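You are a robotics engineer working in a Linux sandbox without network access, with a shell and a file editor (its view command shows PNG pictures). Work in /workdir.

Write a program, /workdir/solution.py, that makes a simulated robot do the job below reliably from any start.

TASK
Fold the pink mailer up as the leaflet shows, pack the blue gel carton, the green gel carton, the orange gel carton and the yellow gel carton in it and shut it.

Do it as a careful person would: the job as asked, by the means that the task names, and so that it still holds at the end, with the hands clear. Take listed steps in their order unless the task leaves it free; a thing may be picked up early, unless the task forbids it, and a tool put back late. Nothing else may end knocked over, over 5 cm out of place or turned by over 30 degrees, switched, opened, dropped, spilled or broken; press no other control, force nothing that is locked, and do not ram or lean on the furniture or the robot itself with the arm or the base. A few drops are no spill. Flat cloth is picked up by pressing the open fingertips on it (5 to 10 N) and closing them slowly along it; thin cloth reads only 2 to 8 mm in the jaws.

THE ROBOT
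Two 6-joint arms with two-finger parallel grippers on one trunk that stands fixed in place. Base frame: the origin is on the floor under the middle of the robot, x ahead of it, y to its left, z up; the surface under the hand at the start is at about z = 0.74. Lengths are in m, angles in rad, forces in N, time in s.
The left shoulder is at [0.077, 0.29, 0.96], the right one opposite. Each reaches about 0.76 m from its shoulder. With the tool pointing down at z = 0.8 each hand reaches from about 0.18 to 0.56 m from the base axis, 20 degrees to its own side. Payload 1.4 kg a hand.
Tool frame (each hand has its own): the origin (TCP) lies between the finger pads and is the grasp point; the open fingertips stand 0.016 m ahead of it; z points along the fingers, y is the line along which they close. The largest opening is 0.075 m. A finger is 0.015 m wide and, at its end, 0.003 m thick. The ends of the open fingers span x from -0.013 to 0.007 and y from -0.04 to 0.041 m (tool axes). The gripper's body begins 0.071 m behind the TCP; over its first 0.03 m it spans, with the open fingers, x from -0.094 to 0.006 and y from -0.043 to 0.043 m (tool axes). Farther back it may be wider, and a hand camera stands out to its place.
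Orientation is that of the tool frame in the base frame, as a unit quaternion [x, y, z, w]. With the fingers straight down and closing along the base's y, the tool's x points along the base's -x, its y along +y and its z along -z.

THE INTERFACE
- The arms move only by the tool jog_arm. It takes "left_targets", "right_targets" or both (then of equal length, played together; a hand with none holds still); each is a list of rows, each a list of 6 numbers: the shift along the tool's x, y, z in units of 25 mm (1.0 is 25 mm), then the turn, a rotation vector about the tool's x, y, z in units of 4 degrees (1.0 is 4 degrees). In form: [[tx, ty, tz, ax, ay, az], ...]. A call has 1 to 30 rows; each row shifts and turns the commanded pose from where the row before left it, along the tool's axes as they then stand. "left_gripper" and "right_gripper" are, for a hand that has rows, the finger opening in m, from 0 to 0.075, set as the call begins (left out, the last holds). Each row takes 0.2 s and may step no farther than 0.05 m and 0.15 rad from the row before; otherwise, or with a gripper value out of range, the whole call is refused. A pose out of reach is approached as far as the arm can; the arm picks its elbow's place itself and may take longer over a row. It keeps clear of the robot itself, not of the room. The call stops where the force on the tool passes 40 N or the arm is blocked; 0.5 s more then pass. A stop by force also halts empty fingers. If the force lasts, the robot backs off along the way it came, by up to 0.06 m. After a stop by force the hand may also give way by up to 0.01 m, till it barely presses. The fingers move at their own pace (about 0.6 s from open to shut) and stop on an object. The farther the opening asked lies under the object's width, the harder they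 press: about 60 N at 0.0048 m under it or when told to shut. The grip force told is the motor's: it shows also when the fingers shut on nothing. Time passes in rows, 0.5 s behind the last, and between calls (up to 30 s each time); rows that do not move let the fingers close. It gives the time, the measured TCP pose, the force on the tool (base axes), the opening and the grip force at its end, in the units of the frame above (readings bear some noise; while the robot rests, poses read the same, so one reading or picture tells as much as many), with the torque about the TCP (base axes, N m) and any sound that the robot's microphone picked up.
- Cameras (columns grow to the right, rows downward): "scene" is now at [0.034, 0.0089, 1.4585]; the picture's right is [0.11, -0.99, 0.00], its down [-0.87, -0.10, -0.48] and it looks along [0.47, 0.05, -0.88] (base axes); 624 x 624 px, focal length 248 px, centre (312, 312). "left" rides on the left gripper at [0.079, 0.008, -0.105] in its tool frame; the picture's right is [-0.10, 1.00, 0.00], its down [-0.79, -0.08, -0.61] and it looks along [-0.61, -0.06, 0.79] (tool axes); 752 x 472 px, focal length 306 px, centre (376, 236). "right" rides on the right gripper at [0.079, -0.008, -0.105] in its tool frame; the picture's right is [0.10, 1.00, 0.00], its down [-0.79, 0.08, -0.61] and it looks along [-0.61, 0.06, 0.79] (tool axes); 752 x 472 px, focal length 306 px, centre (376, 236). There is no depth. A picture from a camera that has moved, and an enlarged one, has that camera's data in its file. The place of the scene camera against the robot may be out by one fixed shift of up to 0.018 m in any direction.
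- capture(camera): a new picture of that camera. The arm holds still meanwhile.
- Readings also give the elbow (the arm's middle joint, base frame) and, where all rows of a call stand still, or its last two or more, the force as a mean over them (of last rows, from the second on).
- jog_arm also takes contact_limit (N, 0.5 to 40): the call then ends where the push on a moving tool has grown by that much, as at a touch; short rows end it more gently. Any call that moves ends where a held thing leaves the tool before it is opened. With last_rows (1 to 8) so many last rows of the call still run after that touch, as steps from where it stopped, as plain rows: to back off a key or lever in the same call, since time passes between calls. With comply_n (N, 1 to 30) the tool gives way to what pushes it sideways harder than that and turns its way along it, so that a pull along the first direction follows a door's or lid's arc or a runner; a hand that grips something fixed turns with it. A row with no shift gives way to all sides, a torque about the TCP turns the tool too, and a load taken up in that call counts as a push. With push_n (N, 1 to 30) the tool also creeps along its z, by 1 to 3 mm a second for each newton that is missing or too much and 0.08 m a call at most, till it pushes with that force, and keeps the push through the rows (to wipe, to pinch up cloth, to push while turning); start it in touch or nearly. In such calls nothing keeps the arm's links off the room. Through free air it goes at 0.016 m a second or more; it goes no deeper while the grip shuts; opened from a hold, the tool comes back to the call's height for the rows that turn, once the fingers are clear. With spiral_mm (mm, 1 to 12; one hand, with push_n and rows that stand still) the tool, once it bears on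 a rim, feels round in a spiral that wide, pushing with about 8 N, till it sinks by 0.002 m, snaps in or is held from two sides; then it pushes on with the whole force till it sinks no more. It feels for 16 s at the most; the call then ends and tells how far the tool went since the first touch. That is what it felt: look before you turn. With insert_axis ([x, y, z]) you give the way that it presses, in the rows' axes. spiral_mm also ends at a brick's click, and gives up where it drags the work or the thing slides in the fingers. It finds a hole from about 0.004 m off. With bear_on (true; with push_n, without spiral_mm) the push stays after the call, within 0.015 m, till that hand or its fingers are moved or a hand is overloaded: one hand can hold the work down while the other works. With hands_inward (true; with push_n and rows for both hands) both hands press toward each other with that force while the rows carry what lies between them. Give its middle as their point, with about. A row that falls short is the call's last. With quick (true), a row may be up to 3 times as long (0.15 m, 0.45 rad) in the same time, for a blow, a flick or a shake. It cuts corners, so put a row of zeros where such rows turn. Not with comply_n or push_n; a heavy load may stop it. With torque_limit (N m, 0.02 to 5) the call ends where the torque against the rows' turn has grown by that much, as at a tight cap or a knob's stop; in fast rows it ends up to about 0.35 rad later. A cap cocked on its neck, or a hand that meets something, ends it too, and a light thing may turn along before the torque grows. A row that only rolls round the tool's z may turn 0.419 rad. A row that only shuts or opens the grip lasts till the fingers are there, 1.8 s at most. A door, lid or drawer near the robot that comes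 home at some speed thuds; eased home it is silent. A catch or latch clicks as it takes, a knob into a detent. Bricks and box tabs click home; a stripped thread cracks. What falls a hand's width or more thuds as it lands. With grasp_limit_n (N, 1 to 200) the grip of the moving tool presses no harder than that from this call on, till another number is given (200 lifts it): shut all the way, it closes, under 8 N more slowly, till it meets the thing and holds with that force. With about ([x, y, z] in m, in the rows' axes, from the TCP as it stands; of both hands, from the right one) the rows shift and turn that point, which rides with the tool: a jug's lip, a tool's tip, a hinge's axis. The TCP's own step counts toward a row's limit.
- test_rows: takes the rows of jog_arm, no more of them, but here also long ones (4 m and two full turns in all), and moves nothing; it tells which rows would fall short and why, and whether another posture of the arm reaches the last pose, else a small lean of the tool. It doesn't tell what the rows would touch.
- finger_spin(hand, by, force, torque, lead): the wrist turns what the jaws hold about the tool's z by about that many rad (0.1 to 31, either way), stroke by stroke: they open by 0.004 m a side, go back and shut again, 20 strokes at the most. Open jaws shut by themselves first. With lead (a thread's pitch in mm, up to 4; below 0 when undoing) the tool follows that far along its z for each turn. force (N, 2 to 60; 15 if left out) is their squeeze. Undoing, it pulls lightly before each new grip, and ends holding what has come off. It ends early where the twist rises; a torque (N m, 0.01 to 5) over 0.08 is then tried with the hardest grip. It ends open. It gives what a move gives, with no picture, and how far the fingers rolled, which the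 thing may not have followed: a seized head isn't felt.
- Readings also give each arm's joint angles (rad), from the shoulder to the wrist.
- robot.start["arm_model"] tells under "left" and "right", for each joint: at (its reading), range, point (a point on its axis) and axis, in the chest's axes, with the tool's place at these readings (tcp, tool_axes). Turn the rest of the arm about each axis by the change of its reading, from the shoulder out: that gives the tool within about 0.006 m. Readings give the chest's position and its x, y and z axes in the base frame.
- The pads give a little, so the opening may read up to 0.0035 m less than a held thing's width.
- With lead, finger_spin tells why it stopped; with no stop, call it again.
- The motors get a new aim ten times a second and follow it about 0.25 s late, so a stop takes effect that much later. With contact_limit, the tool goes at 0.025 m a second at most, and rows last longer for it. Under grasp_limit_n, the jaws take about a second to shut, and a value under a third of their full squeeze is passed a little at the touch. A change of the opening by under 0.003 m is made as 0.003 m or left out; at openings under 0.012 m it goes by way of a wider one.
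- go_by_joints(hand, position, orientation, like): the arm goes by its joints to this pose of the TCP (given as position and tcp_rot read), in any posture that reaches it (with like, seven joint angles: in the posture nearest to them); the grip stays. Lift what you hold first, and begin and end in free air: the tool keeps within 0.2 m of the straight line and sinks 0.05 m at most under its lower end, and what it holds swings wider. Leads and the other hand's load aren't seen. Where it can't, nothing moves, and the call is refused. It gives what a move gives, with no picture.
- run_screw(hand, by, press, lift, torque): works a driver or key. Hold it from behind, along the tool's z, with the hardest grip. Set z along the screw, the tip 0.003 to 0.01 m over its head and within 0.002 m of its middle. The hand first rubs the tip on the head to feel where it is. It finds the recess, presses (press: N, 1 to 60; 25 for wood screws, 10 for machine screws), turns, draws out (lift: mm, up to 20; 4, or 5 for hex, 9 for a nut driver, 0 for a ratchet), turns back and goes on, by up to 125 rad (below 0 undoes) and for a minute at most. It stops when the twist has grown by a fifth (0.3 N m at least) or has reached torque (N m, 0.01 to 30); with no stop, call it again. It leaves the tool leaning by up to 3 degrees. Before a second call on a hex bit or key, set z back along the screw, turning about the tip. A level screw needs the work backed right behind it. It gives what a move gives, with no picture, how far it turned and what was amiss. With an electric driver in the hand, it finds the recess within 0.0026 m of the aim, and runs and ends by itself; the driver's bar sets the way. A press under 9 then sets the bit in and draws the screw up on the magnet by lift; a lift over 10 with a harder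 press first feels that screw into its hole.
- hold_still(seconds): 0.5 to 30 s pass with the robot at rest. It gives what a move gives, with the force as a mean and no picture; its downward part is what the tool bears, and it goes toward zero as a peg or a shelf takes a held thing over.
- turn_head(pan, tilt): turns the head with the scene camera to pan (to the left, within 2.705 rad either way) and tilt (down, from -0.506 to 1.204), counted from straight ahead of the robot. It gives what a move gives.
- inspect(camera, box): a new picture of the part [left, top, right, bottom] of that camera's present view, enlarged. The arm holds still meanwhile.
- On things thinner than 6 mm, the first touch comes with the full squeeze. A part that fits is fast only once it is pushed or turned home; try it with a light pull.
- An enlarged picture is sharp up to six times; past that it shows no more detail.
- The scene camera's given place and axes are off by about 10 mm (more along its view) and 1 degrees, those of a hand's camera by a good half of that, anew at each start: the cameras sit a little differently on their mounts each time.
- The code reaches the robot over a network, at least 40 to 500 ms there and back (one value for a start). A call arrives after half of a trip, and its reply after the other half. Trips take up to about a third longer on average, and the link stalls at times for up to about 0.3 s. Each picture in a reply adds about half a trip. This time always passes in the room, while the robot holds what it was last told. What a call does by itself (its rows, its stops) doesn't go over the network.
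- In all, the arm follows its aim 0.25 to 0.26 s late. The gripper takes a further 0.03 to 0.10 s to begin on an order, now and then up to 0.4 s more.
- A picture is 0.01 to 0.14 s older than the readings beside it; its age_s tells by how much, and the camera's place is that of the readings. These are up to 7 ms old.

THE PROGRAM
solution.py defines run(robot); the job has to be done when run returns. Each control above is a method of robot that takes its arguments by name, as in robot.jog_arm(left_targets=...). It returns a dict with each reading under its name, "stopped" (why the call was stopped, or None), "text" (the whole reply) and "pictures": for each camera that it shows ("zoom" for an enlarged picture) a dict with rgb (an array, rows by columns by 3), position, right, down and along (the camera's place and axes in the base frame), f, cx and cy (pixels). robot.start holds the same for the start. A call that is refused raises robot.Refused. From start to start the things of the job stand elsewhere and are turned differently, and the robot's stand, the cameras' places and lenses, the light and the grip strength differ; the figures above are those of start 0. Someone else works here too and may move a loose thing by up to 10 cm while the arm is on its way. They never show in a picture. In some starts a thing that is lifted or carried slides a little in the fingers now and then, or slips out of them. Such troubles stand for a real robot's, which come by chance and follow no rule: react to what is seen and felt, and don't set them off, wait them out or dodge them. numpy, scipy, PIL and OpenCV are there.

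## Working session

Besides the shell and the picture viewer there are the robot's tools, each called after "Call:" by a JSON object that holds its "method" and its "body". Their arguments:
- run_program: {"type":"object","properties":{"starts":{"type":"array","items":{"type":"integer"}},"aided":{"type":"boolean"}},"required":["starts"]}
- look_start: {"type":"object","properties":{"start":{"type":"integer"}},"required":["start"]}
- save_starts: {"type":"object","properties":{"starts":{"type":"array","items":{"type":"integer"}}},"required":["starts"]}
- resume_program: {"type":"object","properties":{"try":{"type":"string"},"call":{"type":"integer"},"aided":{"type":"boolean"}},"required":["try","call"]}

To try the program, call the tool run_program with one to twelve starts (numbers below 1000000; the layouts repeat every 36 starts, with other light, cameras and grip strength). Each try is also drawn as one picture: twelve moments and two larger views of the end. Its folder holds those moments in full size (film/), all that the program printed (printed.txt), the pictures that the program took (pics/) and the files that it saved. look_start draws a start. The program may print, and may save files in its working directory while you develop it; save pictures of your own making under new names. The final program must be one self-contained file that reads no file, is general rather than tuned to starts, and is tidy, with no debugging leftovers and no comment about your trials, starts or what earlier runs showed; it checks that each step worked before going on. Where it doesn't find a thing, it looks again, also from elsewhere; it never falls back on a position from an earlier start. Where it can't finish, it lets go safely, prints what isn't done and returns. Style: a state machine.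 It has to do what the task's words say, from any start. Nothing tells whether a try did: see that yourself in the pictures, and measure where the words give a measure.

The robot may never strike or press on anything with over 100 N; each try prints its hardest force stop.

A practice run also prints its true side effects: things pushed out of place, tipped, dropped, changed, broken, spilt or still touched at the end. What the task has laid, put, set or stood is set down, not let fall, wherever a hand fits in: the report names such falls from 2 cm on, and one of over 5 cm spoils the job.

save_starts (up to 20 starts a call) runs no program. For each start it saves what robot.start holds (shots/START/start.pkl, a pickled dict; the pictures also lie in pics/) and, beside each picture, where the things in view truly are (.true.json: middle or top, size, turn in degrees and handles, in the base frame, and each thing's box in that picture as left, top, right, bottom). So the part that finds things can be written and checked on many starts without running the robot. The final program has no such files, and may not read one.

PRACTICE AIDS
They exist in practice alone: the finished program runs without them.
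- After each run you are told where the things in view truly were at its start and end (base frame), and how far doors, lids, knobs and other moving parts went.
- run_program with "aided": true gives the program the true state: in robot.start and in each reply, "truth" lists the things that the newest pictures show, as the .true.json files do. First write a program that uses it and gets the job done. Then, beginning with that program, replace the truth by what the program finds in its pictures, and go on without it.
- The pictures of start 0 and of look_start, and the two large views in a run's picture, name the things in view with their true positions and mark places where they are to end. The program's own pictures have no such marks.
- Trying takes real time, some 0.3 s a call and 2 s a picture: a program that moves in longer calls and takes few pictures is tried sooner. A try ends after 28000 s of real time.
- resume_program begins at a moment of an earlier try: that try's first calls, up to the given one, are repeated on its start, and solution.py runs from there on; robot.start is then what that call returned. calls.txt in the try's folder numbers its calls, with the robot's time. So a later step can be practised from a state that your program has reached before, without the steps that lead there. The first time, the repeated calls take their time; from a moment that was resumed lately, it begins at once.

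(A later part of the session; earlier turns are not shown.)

```bash
cd /workdir && ls -la . src exp dev && wc -l src/*.py exp/*.py
```

```text
.:
total 128
drwxr-xr-x  9 agent agent  4096 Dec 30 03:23 .
drwxr-xr-x 22 root  root   4096 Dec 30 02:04 ..
-rw-r--r--  1 agent agent   454 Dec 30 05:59 build.py
drwxr-xr-x  3 agent agent  4096 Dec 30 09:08 dev
drwxr-xr-x  2 agent agent  4096 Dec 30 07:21 exp
-rw-r--r--  1 agent agent  1207 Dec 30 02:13 geo.py
drwxr-xr-x  2 agent agent  4096 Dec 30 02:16 pics
drwxr-xr-x 47 agent agent  4096 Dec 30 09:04 runs
drwxr-xr-x 38 agent agent  4096 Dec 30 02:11 shots
-rw-r--r--  1 agent agent 66877 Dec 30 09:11 solution.py
drwxr-xr-x  2 agent agent  4096 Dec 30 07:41 src
drwxr-xr-x  3 agent agent  4096 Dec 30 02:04 start0
-rw-r--r--  1 agent agent   922 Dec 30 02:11 tab.py
-rw-r--r--  1 agent agent  1004 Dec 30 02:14 topdown.py

dev:
total 208
drwxr-xr-x 3 agent agent  4096 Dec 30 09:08 .
drwxr-xr-x 9 agent agent  4096 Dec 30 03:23 ..
drwxr-xr-x 2 agent agent  4096 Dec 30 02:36 __pycache__
-rw-r--r-- 1 agent agent  6650 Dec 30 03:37 cal7.pkl
-rw-r--r-- 1 agent agent  3427 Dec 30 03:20 card0.py
-rw-r--r-- 1 agent agent 60388 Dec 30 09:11 core.py
-rw-r--r-- 1 agent agent   529 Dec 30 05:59 f2.py
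-rw-r--r-- 1 agent agent   822 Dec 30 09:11 f3.py
-rw-r--r-- 1 agent agent  3232 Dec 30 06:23 feas.py
-rw-r--r-- 1 agent agent   978 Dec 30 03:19 fit0.py
-rw-r--r-- 1 agent agent   953 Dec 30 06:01 fm.py
-rw-r--r-- 1 agent agent   737 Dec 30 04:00 fmap.py
-rw-r--r-- 1 agent agent  8882 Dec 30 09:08 hands_press.py.txt
-rw-r--r-- 1 agent agent   288 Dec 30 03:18 io0.py
-rw-r--r-- 1 agent agent   528 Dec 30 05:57 lg.py
-rw-r--r-- 1 agent agent  5463 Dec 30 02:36 lib0.py
-rw-r--r-- 1 agent agent  2938 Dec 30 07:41 mock.py
-rw-r--r-- 1 agent agent   765 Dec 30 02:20 mont.py
-rw-r--r-- 1 agent agent 16886 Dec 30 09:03 moves_curl.py.txt
-rw-r--r-- 1 agent agent 14447 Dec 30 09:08 moves_press.py.txt
-rw-r--r-- 1 agent agent  2439 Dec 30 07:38 rollsim.py
-rw-r--r-- 1 agent agent  1190 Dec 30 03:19 t1.py
-rw-r--r-- 1 agent agent  2428 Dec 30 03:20 t2.py
-rw-r--r-- 1 agent agent  1372 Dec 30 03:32 t3.py
-rw-r--r-- 1 agent agent   740 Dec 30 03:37 t4.py
-rw-r--r-- 1 agent agent  1073 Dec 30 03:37 t5.py
-rw-r--r-- 1 agent agent  1033 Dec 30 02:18 v1.py

exp:
total 40
drwxr-xr-x 2 agent agent 4096 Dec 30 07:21 .
drwxr-xr-x 9 agent agent 4096 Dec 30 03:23 ..
-rw-r--r-- 1 agent agent  685 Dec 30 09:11 a.py
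-rw-r--r-- 1 agent agent 1862 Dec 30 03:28 cal1.py
-rw-r--r-- 1 agent agent 5800 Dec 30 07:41 common.py
-rw-r--r-- 1 agent agent 4830 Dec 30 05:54 pry.py
-rw-r--r-- 1 agent agent 2945 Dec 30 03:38 pry1.py
-rw-r--r-- 1 agent agent  425 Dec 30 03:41 pry2.py

src:
total 88
drwxr-xr-x 2 agent agent  4096 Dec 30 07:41 .
drwxr-xr-x 9 agent agent  4096 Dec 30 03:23 ..
-rw-r--r-- 1 agent agent  1770 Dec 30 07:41 00_head.py
-rw-r--r-- 1 agent agent  3215 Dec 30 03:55 10_kin.py
-rw-r--r-- 1 agent agent  4779 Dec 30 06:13 20_card.py
-rw-r--r-- 1 agent agent  9479 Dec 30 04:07 30_world.py
-rw-r--r-- 1 agent agent  7433 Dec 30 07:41 35_tracks.py
-rw-r--r-- 1 agent agent 16865 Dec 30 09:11 37_moves.py
-rw-r--r-- 1 agent agent  8383 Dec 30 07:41 40_motion.py
-rw-r--r-- 1 agent agent  8450 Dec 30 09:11 60_hands.py
   56 src/00_head.py
   68 src/10_kin.py
   97 src/20_card.py
  196 src/30_world.py
  140 src/35_tracks.py
  299 src/37_moves.py
  179 src/40_motion.py
  186 src/60_hands.py
   10 exp/a.py
   30 exp/cal1.py
   77 exp/common.py
   65 exp/pry.py
   43 exp/pry1.py
    9 exp/pry2.py
 1455 total
```

```bash
cd /workdir && cat exp/a.py && cat exp/common.py
```

```text
def steps(lab):
    A=lambda:lab.mailer.angles
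    lab.clear({'front':79,'back':73,'right inner':19,'left inner':19,'right front ear':75,'left front ear':75,'right back ear':75,'left back ear':75})
    for sd,nm in list(SIDES.items())[:1]:
        o,tp,n=flap_names(sd)
        base=grid([-sd*80,-sd*50,-sd*20],[-30,0,30])
        both=lambda ts:lab.pick([(t,hold_track(shapes_of(t),base)) for t in ts])
        lab.stroke(*both([lift_track(A(),sd,e) for e in(1,0.85)])); lab.clear({o:51,tp:0,n:19})
        lab.overfold(*both([curl_track(A(),sd,84*DEG)]),35); lab.clear({o:49,tp:46,n:19})
        lab.roll(*both([roll_track(A(),sd,e) for e in(1,0.85)])); lab.clear({n:90,tp:90,o:90})
import pickle
np.set_printoptions(suppress=True,precision=1,linewidth=200)
CAL7={'left':([0.75,-0.16,0.75,-0.67,-1.69,0.77],[-1.8,8.24,6.56],[0.07,0.05,-0.29]),'right':([0.62,0.39,-1.41,1.72,-2.81,1.28],[0.89,-0.66,3.35],[0.26,0.22,0.41])}
TRUE_NAMES={'front':'front wall','back':'back wall','tuck':'tuck flap'}
def true_name(n):
    n=TRUE_NAMES.get(n,n).replace('outer','outer wall').replace('inner','inner wall').replace(' top',' wall top').replace(' wing',' lid wing')
    return 'pink mailer '+n
KNOWN={}
def true_mailer(truth):
    for t in truth: KNOWN[t['name']]=t
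    m=KNOWN['pink mailer']; ang={}
    for n in PANELS:
        t=KNOWN.get(true_name(n))
        if t and 'now' in t: ang[n]=t['now']*DEG
    for w,kids in(('front',['left front ear','right front ear']),('back',['left back ear','right back ear'])):
        v=[np.arcsin(min(1,abs(t['axis'][2]))) if abs(t['axis'][2])<.7 else np.arccos(np.hypot(*t['axis'][:2])) for t in truth if t['name'] in map(true_name,kids) and 'axis' in t]
        if v and true_name(w) not in [t['name'] for t in truth] and ang.get(w,0)<88*DEG: ang[w]=np.mean(v); KNOWN[true_name(w)]={'now':ang[w]/DEG}; truth.append({'name':true_name(w),'now':ang[w]/DEG})
    yaw=m['yaw']*DEG
    ts=[t for t in truth if 'pivot' in t and t['name'] in map(true_name,('front','back','left outer','right outer'))]
    c=np.array(m['centre'][:2])*1000
    if len(ts)>=3:
        nom={true_name('front'):(0,-66.5),true_name('back'):(0,66.5),true_name('left outer'):(-108.3,0),true_name('right outer'):(108.3,0)}
        A=np.array([nom[t['name']] for t in ts]+[(0,0)]); B=np.array([t['pivot'][:2] for t in ts]+[m['centre'][:2]])*1000
        a,b=A-A.mean(0),B-B.mean(0); y2=np.arctan2((a[:,0]*b[:,1]-a[:,1]*b[:,0]).sum(),(a*b).sum())
        if abs(np.angle(np.exp(1j*(y2-yaw))))<DEG: yaw=y2; c=B.mean(0)-about(2,yaw)[:2,:2]@A.mean(0)
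    return Mailer.lying(*c,yaw,ang)
class Lab(Hands):
    def __init__(s,robot,cal=CAL7):
        s.robot=robot; b=Body(robot); Hands.__init__(s,b); s.mock='Mock' in str(robot)
        for arm in b.arms:
            arm.offsets=np.array(cal[arm.name][0])*DEG; arm.aim=arm.q
        truth=robot.capture(camera='scene')['truth']
        s.mailer=true_mailer(robot.start.get('truth',[])+truth)
        s.blocks=[Block(np.array(t['centre'])*1000,(100,60,45),t['yaw']*DEG) for t in truth if 'gel carton' in t['name']]
        for arm in b.arms: b.anchor(arm,arm.reading)
    def angles(s,m,tr=None):
        seen=None if tr is None else {t['name'] for t in tr}; old=getattr(s,'shown',{})
        ks=[k for k,v in m.angles.items() if (abs(v)>1.5*DEG if tr is None else true_name(k) in seen and abs(v-old.get(k,0))>0.6*DEG)]
        s.shown={**old,**{k:m.angles[k] for k in ks}}
        return ' '.join('%s=%.0f'%(k.replace('left ','L').replace('right ','R').replace(' ear','E'),m.angles[k]/DEG) for k in ks)
    def note(s,tag,arm,pic=False):
        r=s.body.reply; tr=s.robot.capture(camera='scene')['truth'] if pic else r.get('truth',[]); m=true_mailer(tr)
        t,R=tool_pose(arm.aim,arm.side); A=about(2,s.mailer.heading); c=np.array(KNOWN['pink mailer']['centre'])*1000
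        f=lambda v:' '.join('%.0f'%x for x in v@A)
        print(f' {tag:8s}{arm.name[0]} t{r["t"]:.0f} gap {arm.gap:.1f} lag',f(arm.point()-t-R@TIP),'rot',f(turn_vector(arm.pose[1]@R.T)/DEG),'F',f(np.linalg.lstsq(spot_rates(arm.q,arm.side,TIP)/(STICTION*STIFFNESS)[:,None],(arm.command-arm.reading)/STICTION,rcond=None)[0]),'|',s.angles(m,tr),'| moved',f(c-s.mailer.place),'%.0f'%((m.heading-s.mailer.heading)/DEG),*[l for l in r['text'].splitlines() if 'sound' in l.lower() or 'click' in l.lower()])
    def clear(s,expect={}):
        for arm in s.body.arms: s.park(arm)
        tr=s.robot.capture(camera='scene')['truth']; s.mailer=true_mailer(tr); seen={t['name'] for t in tr}
        guess={k:v for k,v in expect.items() if true_name(k) not in seen}
        for k,v in guess.items(): KNOWN[true_name(k)]={'now':v}
        s.mailer=s.mailer.folded({k:v*DEG for k,v in guess.items()}); s.mailer=s.mailer.folded({k:0.0 for k,v in s.mailer.angles.items() if abs(v)<3*DEG})
        if s.mock: s.expect={**getattr(s,'expect',{}),**{k:v*DEG for k,v in expect.items()}}; s.mailer=s.mailer.folded(s.expect)
        print('seen',s.mailer.place[:2],'lid %.1f'%(s.mailer.heading/DEG+90),s.angles(s.mailer),*(['guessed',list(guess)] if guess else []),'t',s.body.reply['t'])
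    def drag_to(s,x,y,lid):
        a=np.array([*s.mailer.place[:2],s.mailer.heading]); b=np.array([x,y,(lid-90)*DEG])
        ms=[Mailer.lying(*p,s.mailer.angles) for p in np.linspace(a,b,6)]
        ps=[drag_track(s.mailer.angles,6).solve(ms[:1]*2+ms+ms[-1:]*2,sd,s.blocks) for sd in(1,-1)]
        s.drag(min([p for p in ps if p],key=lambda p:p.cost),ms[-1])
    def pick(s,options):
        out=[]
        for t,h in options:
            for side in(1,-1):
                p=solve_pair(t,h,s.mailer,side,s.blocks) if h else (t.solve(s.mailer,side,s.blocks),)
                if p and p[0]: out.append(p)
        if not out: raise Trouble('no plan')
        best=min(out,key=lambda p:sum(x.cost for x in p))
        for p in best:
            k=min(2,len(p.q)-2); t,R=tool_pose(p.q[k],p.side); print('plan',SIDES[-p.side],'cost %.2f'%p.cost,'tip',(t+R@TIP-s.mailer.place)@s.mailer.axes,'z',R[:,2]@s.mailer.axes*10,'x',R[:,0]@s.mailer.axes*10,*(['bend',(p.track.facts['bend'][p.ways]/DEG).round().astype(int)] if 'bend' in p.track.facts else []))
        return best
def run(robot):
    lab=Lab(robot)
    try: lab.clear(); steps(lab)
    except Trouble as e: print('TROUBLE',e)
    finally: pickle.dump(lab.body.log,open('log.pkl','wb'))
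def shapes_of(t):
    n=len(t.stations); return [t.stations[i].mailer for i in [0,n//3,n//2,n-5,n-1]]
def grid(us,vs): return [(u,v) for u in us for v in vs]
```

```bash
cd /workdir && cat src/00_head.py src/10_kin.py src/20_card.py src/30_world.py
```

```text
"""Fold the pink mailer, pack the four gel cartons and shut it.

Lengths are in mm and angles in rad, unless a name or comment says otherwise.
"""
import cv2
import numpy as np
from scipy.ndimage import gaussian_filter1d, map_coordinates, minimum_filter1d
from scipy.optimize import least_squares
from scipy.spatial.transform import Rotation

DEG = np.pi / 180
TABLE = 740.0
UP = np.array([0.0, 0.0, 1.0])


class Trouble(Exception):
    """A step could not be planned or did not work."""


def turn(vector):
    """Rotation matrices of rotation vectors."""
    vector = np.asarray(vector, float)
    return Rotation.from_rotvec(vector.reshape(-1, 3)).as_matrix().reshape(vector.shape + (3,))


def turn_vector(matrix):
    """Rotation vectors of rotation matrices."""
    return Rotation.from_matrix(matrix.reshape(-1, 3, 3)).as_rotvec().reshape(matrix.shape[:-1])


def about(axis, angle):
    """Rotation matrices about the x (0), y (1) or z (2) axis."""
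    angle = np.asarray(angle, float)
    i, j = (axis + 1) % 3, (axis + 2) % 3
    matrix = np.zeros(angle.shape + (3, 3))
    matrix[..., axis, axis] = 1
    matrix[..., i, i] = matrix[..., j, j] = np.cos(angle)
    matrix[..., j, i] = np.sin(angle)
    matrix[..., i, j] = -np.sin(angle)
    return matrix


def unit(vector):
    vector = np.asarray(vector, float)
    return vector / (np.linalg.norm(vector, axis=-1, keepdims=True) + 1e-12)


def tool_axes(z, x):
    """Tool orientation with the fingers along z and the x axis as near to x as can be."""
    z, x = unit(z), np.asarray(x, float)
    x = unit(x - z * (x * z).sum(-1, keepdims=True))
    return np.stack([x, np.cross(z, x), np.broadcast_to(z, x.shape)], -1)


def apply(matrix, vector):
    return np.einsum('...ij,...j->...i', matrix, vector)
# ---------------------------------------------------------------- arm kinematics

UPPER_ARM, FOREARM, WRIST_LINK, SHOULDER_OUT, ELBOW_ZERO = 264.0, 252.2, 73.7, 20.0, 0.2402
WRIST_TO_TCP = np.array([44.0, 0.0, 166.6])
JOINT_LOW = np.array([-2.5, -1.536, 0.42, -1.536, -1.536, -2.059])
JOINT_HIGH = np.array([2.5, 2.059, 3.054, 1.536, 1.536, 2.059])
STIFFNESS = np.array([80.0, 80.0, 80.0, 10.0, 10.0, 10.0]) * 1000
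TIP = np.array([0.0, 0.0, 16.0])


def arm_base(side):
    return np.array([60.0, 300.0 * side, 960.0])


def arm_chain(q, side):
    """Shoulder, elbow, the two wrist joints, the TCP and the tool axes at joint angles q."""
    swing, shoulder, elbow, bend, yaw, roll = np.moveaxis(np.asarray(q, float), -1, 0)
    pitch = shoulder + elbow + bend
    out = np.stack([np.cos(swing), np.sin(swing), 0 * swing], -1)
    points = [arm_base(side) + SHOULDER_OUT * out]
    for length, angle in ((UPPER_ARM, shoulder), (FOREARM, shoulder + elbow - ELBOW_ZERO), (WRIST_LINK, pitch)):
        points.append(points[-1] + length * (np.sin(angle)[..., None] * out + np.cos(angle)[..., None] * UP))
    axes = about(2, swing) @ about(1, pitch) @ about(0, -yaw) @ about(2, roll)
    return points, points[-1] + axes @ WRIST_TO_TCP, axes


def tool_pose(q, side):
    return arm_chain(q, side)[1:]


def joints_for(tcp, axes, side):
    """Joint angles that give a tool pose; nan where it is out of reach."""
    wrist = tcp - axes @ WRIST_TO_TCP - arm_base(side)
    swing = np.arctan2(wrist[..., 1], wrist[..., 0])
    local = about(2, -swing) @ axes
    pitch = np.arctan2(local[..., 0, 2], local[..., 2, 2]) % (2 * np.pi)
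    yaw = np.arcsin(np.clip(local[..., 1, 2], -1, 1))
    roll = np.arctan2(local[..., 1, 0], local[..., 1, 1])
    out = np.hypot(wrist[..., 0], wrist[..., 1]) - SHOULDER_OUT - WRIST_LINK * np.sin(pitch)
    up = wrist[..., 2] - WRIST_LINK * np.cos(pitch)
    cosine = (out ** 2 + up ** 2 - UPPER_ARM ** 2 - FOREARM ** 2) / (2 * UPPER_ARM * FOREARM)
    fold = np.where(abs(cosine) <= 1, np.arccos(np.clip(cosine, -1, 1)), np.nan)
    shoulder = np.arctan2(out, up) - np.arctan2(FOREARM * np.sin(fold), UPPER_ARM + FOREARM * np.cos(fold))
    elbow = fold + ELBOW_ZERO
    return np.stack([swing, shoulder, elbow, pitch - shoulder - elbow, yaw, roll], -1)


def spot_rates(q, side, spot):
    """How a spot of the tool moves with each joint (one row for each joint)."""
    tcp, axes = tool_pose(q[..., None, :] + 1e-5 * np.eye(7, 6), side)
    places = tcp + apply(axes, spot)
    return (places[..., :6, :] - places[..., 6:, :]) / 1e-5


def joint_room(q):
    """How far the nearest joint is from its end; negative where q is not feasible."""
    return np.nan_to_num(np.minimum(q - JOINT_LOW, JOINT_HIGH - q).min(-1), nan=-1.0)


def gravity_load(q):
    """Rough torque (N m) that the arm's weight puts on each joint."""
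    def energy(angles):
        (_, elbow, bend, wrist), _, axes = arm_chain(angles, 1)
        hand = wrist + axes @ np.array([8.0, 0.0, 75.0])
        return 9.81e-3 * (1.15 * elbow + 0.5 * bend + 0.8 * wrist + 0.7 * hand)[..., 2]
    q = np.asarray(q, float)[..., None, :]
    step = 1e-4 * np.eye(6)
    return (energy(q + step) - energy(q - step)) / 2e-4
# ---------------------------------------------------------------- the mailer
# Its own frame: u to the right, v from the front wall toward the lid, w up from the middle of the board.

BOARD = 2.8
HALF_DEPTH, HALF_WIDTH, WALL = 66.5, 108.3, 63.0
EAR_AT, WING_AT, LID_AT, TUCK_AT, LID_DEPTH = 105.0, 96.6, 129.5, 258.5, 129.0
EAR_SHAPE = [(105, 69.8), (163.5, 69.8), (167.2, 73.3), (167.2, 111.8), (142.2, 125.1), (105, 127.8)]
WING_SHAPE = [(96.6, 131.8), (106.1, 133.8), (115.5, 138.9), (124.8, 147.3), (134.1, 158.4), (143.3, 174.2),
              (150.6, 187.2), (150.6, 233.5), (96.6, 251.9)]
TUCK_SHAPE = [(92.4, 258.5), (92.4, 293), (90, 303.5), (83, 311.5), (71, 315)]
SIDES = {1: 'right', -1: 'left'}


class Panel:
    """A rigid part of the blank: its outline when flat and the crease that joins it to its parent."""

    def __init__(self, parent, hinge, outward, outline):
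        self.parent = parent
        self.hinge = np.array([*hinge, 0.0])
        self.outward = np.array([*outward, 0.0])
        self.axis = np.cross(self.outward, UP)
        outline = np.array(outline, float)
        edges = np.roll(outline, -1, 0) - outline
        if (outline[:, 0] * edges[:, 1] - outline[:, 1] * edges[:, 0]).sum() < 0:
            outline = outline[::-1]
            edges = np.roll(outline, -1, 0) - outline
        self.outline = np.c_[outline, np.zeros(len(outline))]
        self.normals = unit(np.c_[edges[:, 1], -edges[:, 0], np.zeros(len(outline))])
        self.offsets = (self.normals * self.outline).sum(1)
        self.middle = self.outline.mean(0)
        self.radius = np.linalg.norm(self.outline - self.middle, axis=1).max()


def make_panels():
    def rectangle(u0, u1, v0, v1):
        return [(u0, v0), (u1, v0), (u1, v1), (u0, v1)]

    panels = {
        'base': Panel(None, (0, 0), (0, 1), rectangle(-HALF_WIDTH, HALF_WIDTH, -HALF_DEPTH, HALF_DEPTH)),
        'front': Panel('base', (0, -HALF_DEPTH), (0, -1), rectangle(-EAR_AT, EAR_AT, -LID_AT, -HALF_DEPTH)),
        'back': Panel('base', (0, HALF_DEPTH), (0, 1), rectangle(-EAR_AT, EAR_AT, HALF_DEPTH, LID_AT)),
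        'lid': Panel('back', (0, LID_AT), (0, 1), rectangle(-WING_AT, WING_AT, LID_AT, TUCK_AT)),
        'tuck': Panel('lid', (0, TUCK_AT), (0, 1), TUCK_SHAPE + [(-u, v) for u, v in TUCK_SHAPE[::-1]])}
    for side, name in SIDES.items():
        for part, parent, at, shape in (
                ('front ear', 'front', EAR_AT, [(u, -v) for u, v in EAR_SHAPE]),
                ('back ear', 'back', EAR_AT, EAR_SHAPE),
                ('outer', 'base', HALF_WIDTH, rectangle(HALF_WIDTH, 171.3, -68, 68)),
                ('top', name + ' outer', 171.3, rectangle(171.3, 178.1, -64.4, 64.4)),
                ('inner', name + ' top', 178.1, [(178.1, -64.3), (238.9, -60.8), (238.9, 60.8), (178.1, 64.3)]),
                ('wing', 'lid', WING_AT, WING_SHAPE)):
            panels[f'{name} {part}'] = Panel(parent, (side * at, 0), (side, 0), [(side * u, v) for u, v in shape])
    return panels


PANELS = make_panels()


class Mailer:
    """Where the mailer lies and how far each crease is folded."""

    def __init__(self, place, axes, angles=None):
        self.place, self.axes = np.array(place, float), axes
        self.angles = {**dict.fromkeys(PANELS, 0.0), **(angles or {})}
        self.frames = {'base': (self.place, axes)}
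        for name, panel in PANELS.items():
            if panel.parent:
                origin, parent_axes = self.frames[panel.parent]
                own_axes = parent_axes @ about(int(panel.axis[0] == 0), panel.axis.sum() * self.angles[name])
                self.frames[name] = origin + (parent_axes - own_axes) @ panel.hinge, own_axes

    @classmethod
    def lying(cls, x, y, heading, angles=None):
        return cls((x, y, TABLE + BOARD / 2), about(2, heading), angles)

    @property
    def heading(self):
        return np.arctan2(self.axes[1, 0], self.axes[0, 0])

    def folded(self, angles):
        return Mailer(self.place, self.axes, {**self.angles, **angles})

    def point(self, name, flat):
        """Where points of a panel, given as on the flat blank, are now."""
        origin, axes = self.frames[name]
        return origin + np.asarray(flat, float) @ axes.T

    def way(self, name, flat):
        return np.asarray(flat, float) @ self.frames[name][1].T

    def distance(self, name, points):
        """Distance of points from a panel's surface."""
        panel, (origin, axes) = PANELS[name], self.frames[name]
        normals = np.vstack([panel.normals, UP]) @ axes.T
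        offsets = np.append(panel.offsets, 0) + normals @ origin
        values = normals.astype(points.dtype) @ points.T - offsets[:, None].astype(points.dtype)
        return np.hypot(np.maximum(values[:-1].max(0), 0), values[-1]) - BOARD / 2
# ---------------------------------------------------------------- room for the arms
# An arm is a set of balls; the fingers, which have to work close to the card, get many small ones.

WANTED_ROOM, LEAST_ROOM = 12.0, 5.0


def finger_balls():
    balls = []
    for z, thickness, count in ((14.5, 3, 3), (11, 3.5, 3), (7, 4.3, 3), (2, 5, 4), (-4, 6.2, 4), (-11, 7.7, 4),
                                (-19, 9.8, 4), (-28, 12.5, 4), (-39, 16, 4), (-52, 21, 4), (-63, 22, 4)):
        back = max(-7 - 1.04 * (16 - z), -92)
        for x in np.linspace(7 - thickness / 2, back + thickness / 2 + 1.5, count):
            balls.append((x, thickness / 2, z, thickness / 2))
    return np.array(balls)


FINE_FINGER = finger_balls()
ROUGH_FINGER = np.array([(0, 2, 10, 8), (-8, 3, -8, 15), (-10, 7, -36, 19), (-42, 7, -36, 17), (-10, 11, -60, 19),
                         (-45, 11, -60, 19), (-76, 11, -60, 17)], float)
PALM = np.array([(x, y, -86, 16) for x in (-78, -55, -32, -10) for y in (-28, 0, 28)]
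                + [(-44, 0, -114, 31), (-44, 0, -140, 31), (-44, 0, -168, 37), (86, 0, -118, 23)]
                + [(x, 0, -126, 12) for x in (0, 20, 40, 60)], float)
LINKS = np.array([(0, 0.35, 45), (0, 0.6, 45), (0, 0.82, 48), (1, 0.0, 55), (1, 0.25, 45), (1, 0.45, 38),
                  (1, 0.62, 36), (1, 0.8, 36), (2, 0.0, 40), (2, 0.5, 38)])


def hand_balls(gap, finger=ROUGH_FINGER):
    """The hand's balls in the tool frame (x, y, z, radius), the fingers' first."""
    finger = finger + (0, gap / 2, 0, 0)
    return np.vstack([finger, finger * (1, -1, 1, 1), PALM])


def placed(balls, tcp, axes):
    middles = tcp[..., None, :] + balls[:, :3] @ np.swapaxes(axes, -1, -2)
    return np.concatenate([middles, np.broadcast_to(balls[:, 3:], middles.shape[:-1] + (1,))], -1).astype('f4')


def link_balls(joints):
    joints, link = np.stack(joints, -2), LINKS[:, 0].astype(int)
    middles = joints[..., link, :] + LINKS[:, 1:2] * (joints[..., link + 1, :] - joints[..., link, :])
    return np.concatenate([middles, np.broadcast_to(LINKS[:, 2:], middles.shape[:-1] + (1,))], -1).astype('f4')


def arm_balls(q, side, gap):
    joints, tcp, axes = arm_chain(q, side)
    return np.concatenate([placed(hand_balls(gap), tcp, axes), link_balls(joints)], -2)


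def card_room(mailer, balls, wanted, names=PANELS):
    """Free distance of each ball from the named panels and the table, exact up to the wanted one."""
    points, radii = np.ascontiguousarray(balls[..., :3]).reshape(-1, 3), balls[..., 3].ravel()
    result = points[:, 2] - TABLE
    for name in names:
        origin, axes = mailer.frames[name]
        near = np.flatnonzero(abs(points @ axes[:, 2].astype('f4') - np.float32(origin @ axes[:, 2]))
                              < radii + (wanted + BOARD))
        if len(near):
            result[near] = np.minimum(result[near], mailer.distance(name, points[near]))
    return (result - radii).reshape(balls.shape[:-1])


def hand_room(mailer, tcp, axes, gap, wanted, touch=False, held=()):
    """Least free distance of the hand from the card and the table; the fingers may meet the held panels.

    With touch, the distance of a finger's part counts the more, the nearer that part is to the tip.
    """
    balls = hand_balls(gap, FINE_FINGER)
    fingers = 2 * len(FINE_FINGER)
    room = card_room(mailer, placed(balls[fingers:], tcp, axes), wanted).min(-1)
    free = room > 0
    finger_room = card_room(mailer, placed(balls[:fingers], tcp[free], axes[free]), wanted, PANELS.keys() - set(held))
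    if touch:
        share = np.clip((np.linalg.norm(balls[:fingers, ::2] - TIP[::2], axis=1) - 8) / 75, 0, 1)
        least, enough = -1.3 + share * (LEAST_ROOM + 1.3), -0.8 + share * (WANTED_ROOM + 0.8)
        finger_room = LEAST_ROOM + (finger_room - least) * (WANTED_ROOM - LEAST_ROOM) / (enough - least)
    room[free] = np.minimum(room[free], finger_room.min(-1))
    return np.minimum(room, wanted)


def ball_room(balls, others, wanted):
    """Free distance of each ball from a set of other balls, exact up to the wanted one."""
    flat = balls.reshape(-1, 4)
    low, high = (others[:, :3] - others[:, 3:]).min(0), (others[:, :3] + others[:, 3:]).max(0)
    near = np.flatnonzero(np.maximum(low - flat[:, :3], flat[:, :3] - high).max(1) < flat[:, 3] + wanted)
    result = np.full(len(flat), 1e3, 'f4')
    centre = others[0, :3]
    far = others[:, :3] - centre
    for part in np.array_split(near, 1 + len(near) * len(others) // 1000000):
        own = flat[part, :3] - centre
        squares = (own ** 2).sum(1)[:, None] + (far ** 2).sum(1) - 2 * own @ far.T
        result[part] = (np.sqrt(np.maximum(squares, 0)) - others[:, 3]).min(1, initial=1e3) - flat[part, 3]
    return result.reshape(balls.shape[:-1])


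class Block:
    """An upright box that the arms keep away from."""

    def __init__(self, middle, size, heading=0.0):
        self.middle, self.half = np.array(middle, 'f4'), np.array(size, 'f4') / 2
        self.axes = about(2, heading).astype('f4')

    def room(self, balls):
        beyond = abs((balls[..., :3] - self.middle) @ self.axes) - self.half
        outside = np.maximum(beyond, 0)
        return np.sqrt(np.einsum('...i,...i', outside, outside)) - balls[..., 3]


TRUNK = [Block((30, 0, 820), (270, 860, 160)), Block((0, 0, 1200), (90, 90, 700)),
         Block((60, 300, 940), (110, 110, 140)), Block((60, -300, 940), (110, 110, 140))]
ARM_GAP = 14.0


class Scene:
    """All that one arm has to keep clear of."""

    def __init__(self, mailer, blocks=(), other=None, load=None):
        self.mailer, self.blocks, self.other, self.load = mailer, list(blocks), other, load

    def outer_room(self, q, side, gap, wanted):
        """Least free distance from all but the card and the table."""
        balls = arm_balls(q, side, gap)
        room = np.min([block.room(balls[:, :-len(LINKS)]).min(1) for block in TRUNK], axis=0)
        for block in self.blocks:
            room = np.minimum(room, block.room(balls).min(1))
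        if self.other is not None:
            room = np.minimum(room, ball_room(balls, self.other, wanted + ARM_GAP).min(1) - ARM_GAP)
        return room

    def room(self, q, side, gap, wanted):
        """Least free distance of the arm and its load in each posture of q, up to the wanted one."""
        joints, tcp, axes = arm_chain(q, side)
        rest = link_balls(joints)
        room = np.minimum(self.outer_room(q, side, gap, wanted), hand_room(self.mailer, tcp, axes, gap, wanted))
        if self.load is not None:
            load = placed(self.load, tcp, axes)
            rest = np.concatenate([rest, load], 1)
            room = np.min([room] + [block.room(load).min(1) for block in TRUNK + self.blocks], axis=0)
        return np.minimum(room, card_room(self.mailer, rest, wanted).min(1))


JOINT_REACH = np.array([450.0, 500.0, 400.0, 260.0, 190.0, 90.0])


def joint_line(a, b, step=8.0):
    """Postures from a (left out) to b, so close that no part of the arm moves much over step between two."""
    count = int(np.linalg.norm((b - a) * JOINT_REACH) / step) + 1
    return a + (b - a) * np.arange(1, count + 1)[:, None] / count


def find_path(scene, side, gap, start, goal, room=20.0):
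    """Corner postures of a free path between two postures (two trees grown toward each other, then shortened)."""
    ends = np.array([start, goal])
    end_room = scene.room(ends, side, gap, room)

    def free_part(a, b):
        line = joint_line(a, b)
        away = np.linalg.norm((line[:, None] - ends) * JOINT_REACH, axis=-1)
        needed = np.minimum(end_room - 1.5 + 0.1 * away, room - 0.01).min(1)
        blocked = np.flatnonzero(scene.room(line, side, gap, room) < needed)
        return (line, True) if not len(blocked) else (line[:blocked[0]], False)

    def trace(tree, index):
        return [] if index < 0 else trace(tree, tree[1][index]) + [tree[0][index]]

    def grow(tree, target, limit):
        spans = np.linalg.norm((np.array(tree[0]) - target) * JOINT_REACH, axis=1)
        near = int(spans.argmin())
        share = min(1.0, limit / max(spans[near], 1e-6))
        line, whole = free_part(tree[0][near], tree[0][near] + share * (target - tree[0][near]))
        if len(line):
            tree[0].append(line[-1] if whole else line[len(line) // 2])
            tree[1].append(near)
        return len(line) > 0, whole and share == 1.0

    if free_part(start, goal)[1]:
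        return [start, goal]
    random = np.random.default_rng(0)
    trees = ([start], [-1]), ([goal], [-1])
    for attempt in range(3000):
        tree, other = trees[attempt % 2], trees[1 - attempt % 2]
        centre = start + random.random() * (goal - start) if random.random() < 0.6 else tree[0][0]
        spread = random.choice([40, 100, 250]) / np.maximum(JOINT_REACH, 200)
        target = np.clip(centre + spread * random.normal(size=6), JOINT_LOW + 0.03, JOINT_HIGH - 0.03)
        if grow(tree, target, 150)[0] and grow(other, tree[0][-1], 1e9)[1]:
            break
    else:
        raise Trouble('no free path for the arm')
    path = trace(trees[0], len(trees[0][0]) - 1) + trace(trees[1], len(trees[1][0]) - 1)[-2::-1]
    for _ in range(40):
        if len(path) < 3:
            break
        i, j = sorted(random.choice(len(path) - 1, 2, replace=False))
        a, b = (path[k] + random.random() * (path[k + 1] - path[k]) for k in (i, j))
        if free_part(a, b)[1]:
            path = path[:i + 1] + [a, b] + path[j + 1:]
    return path
```

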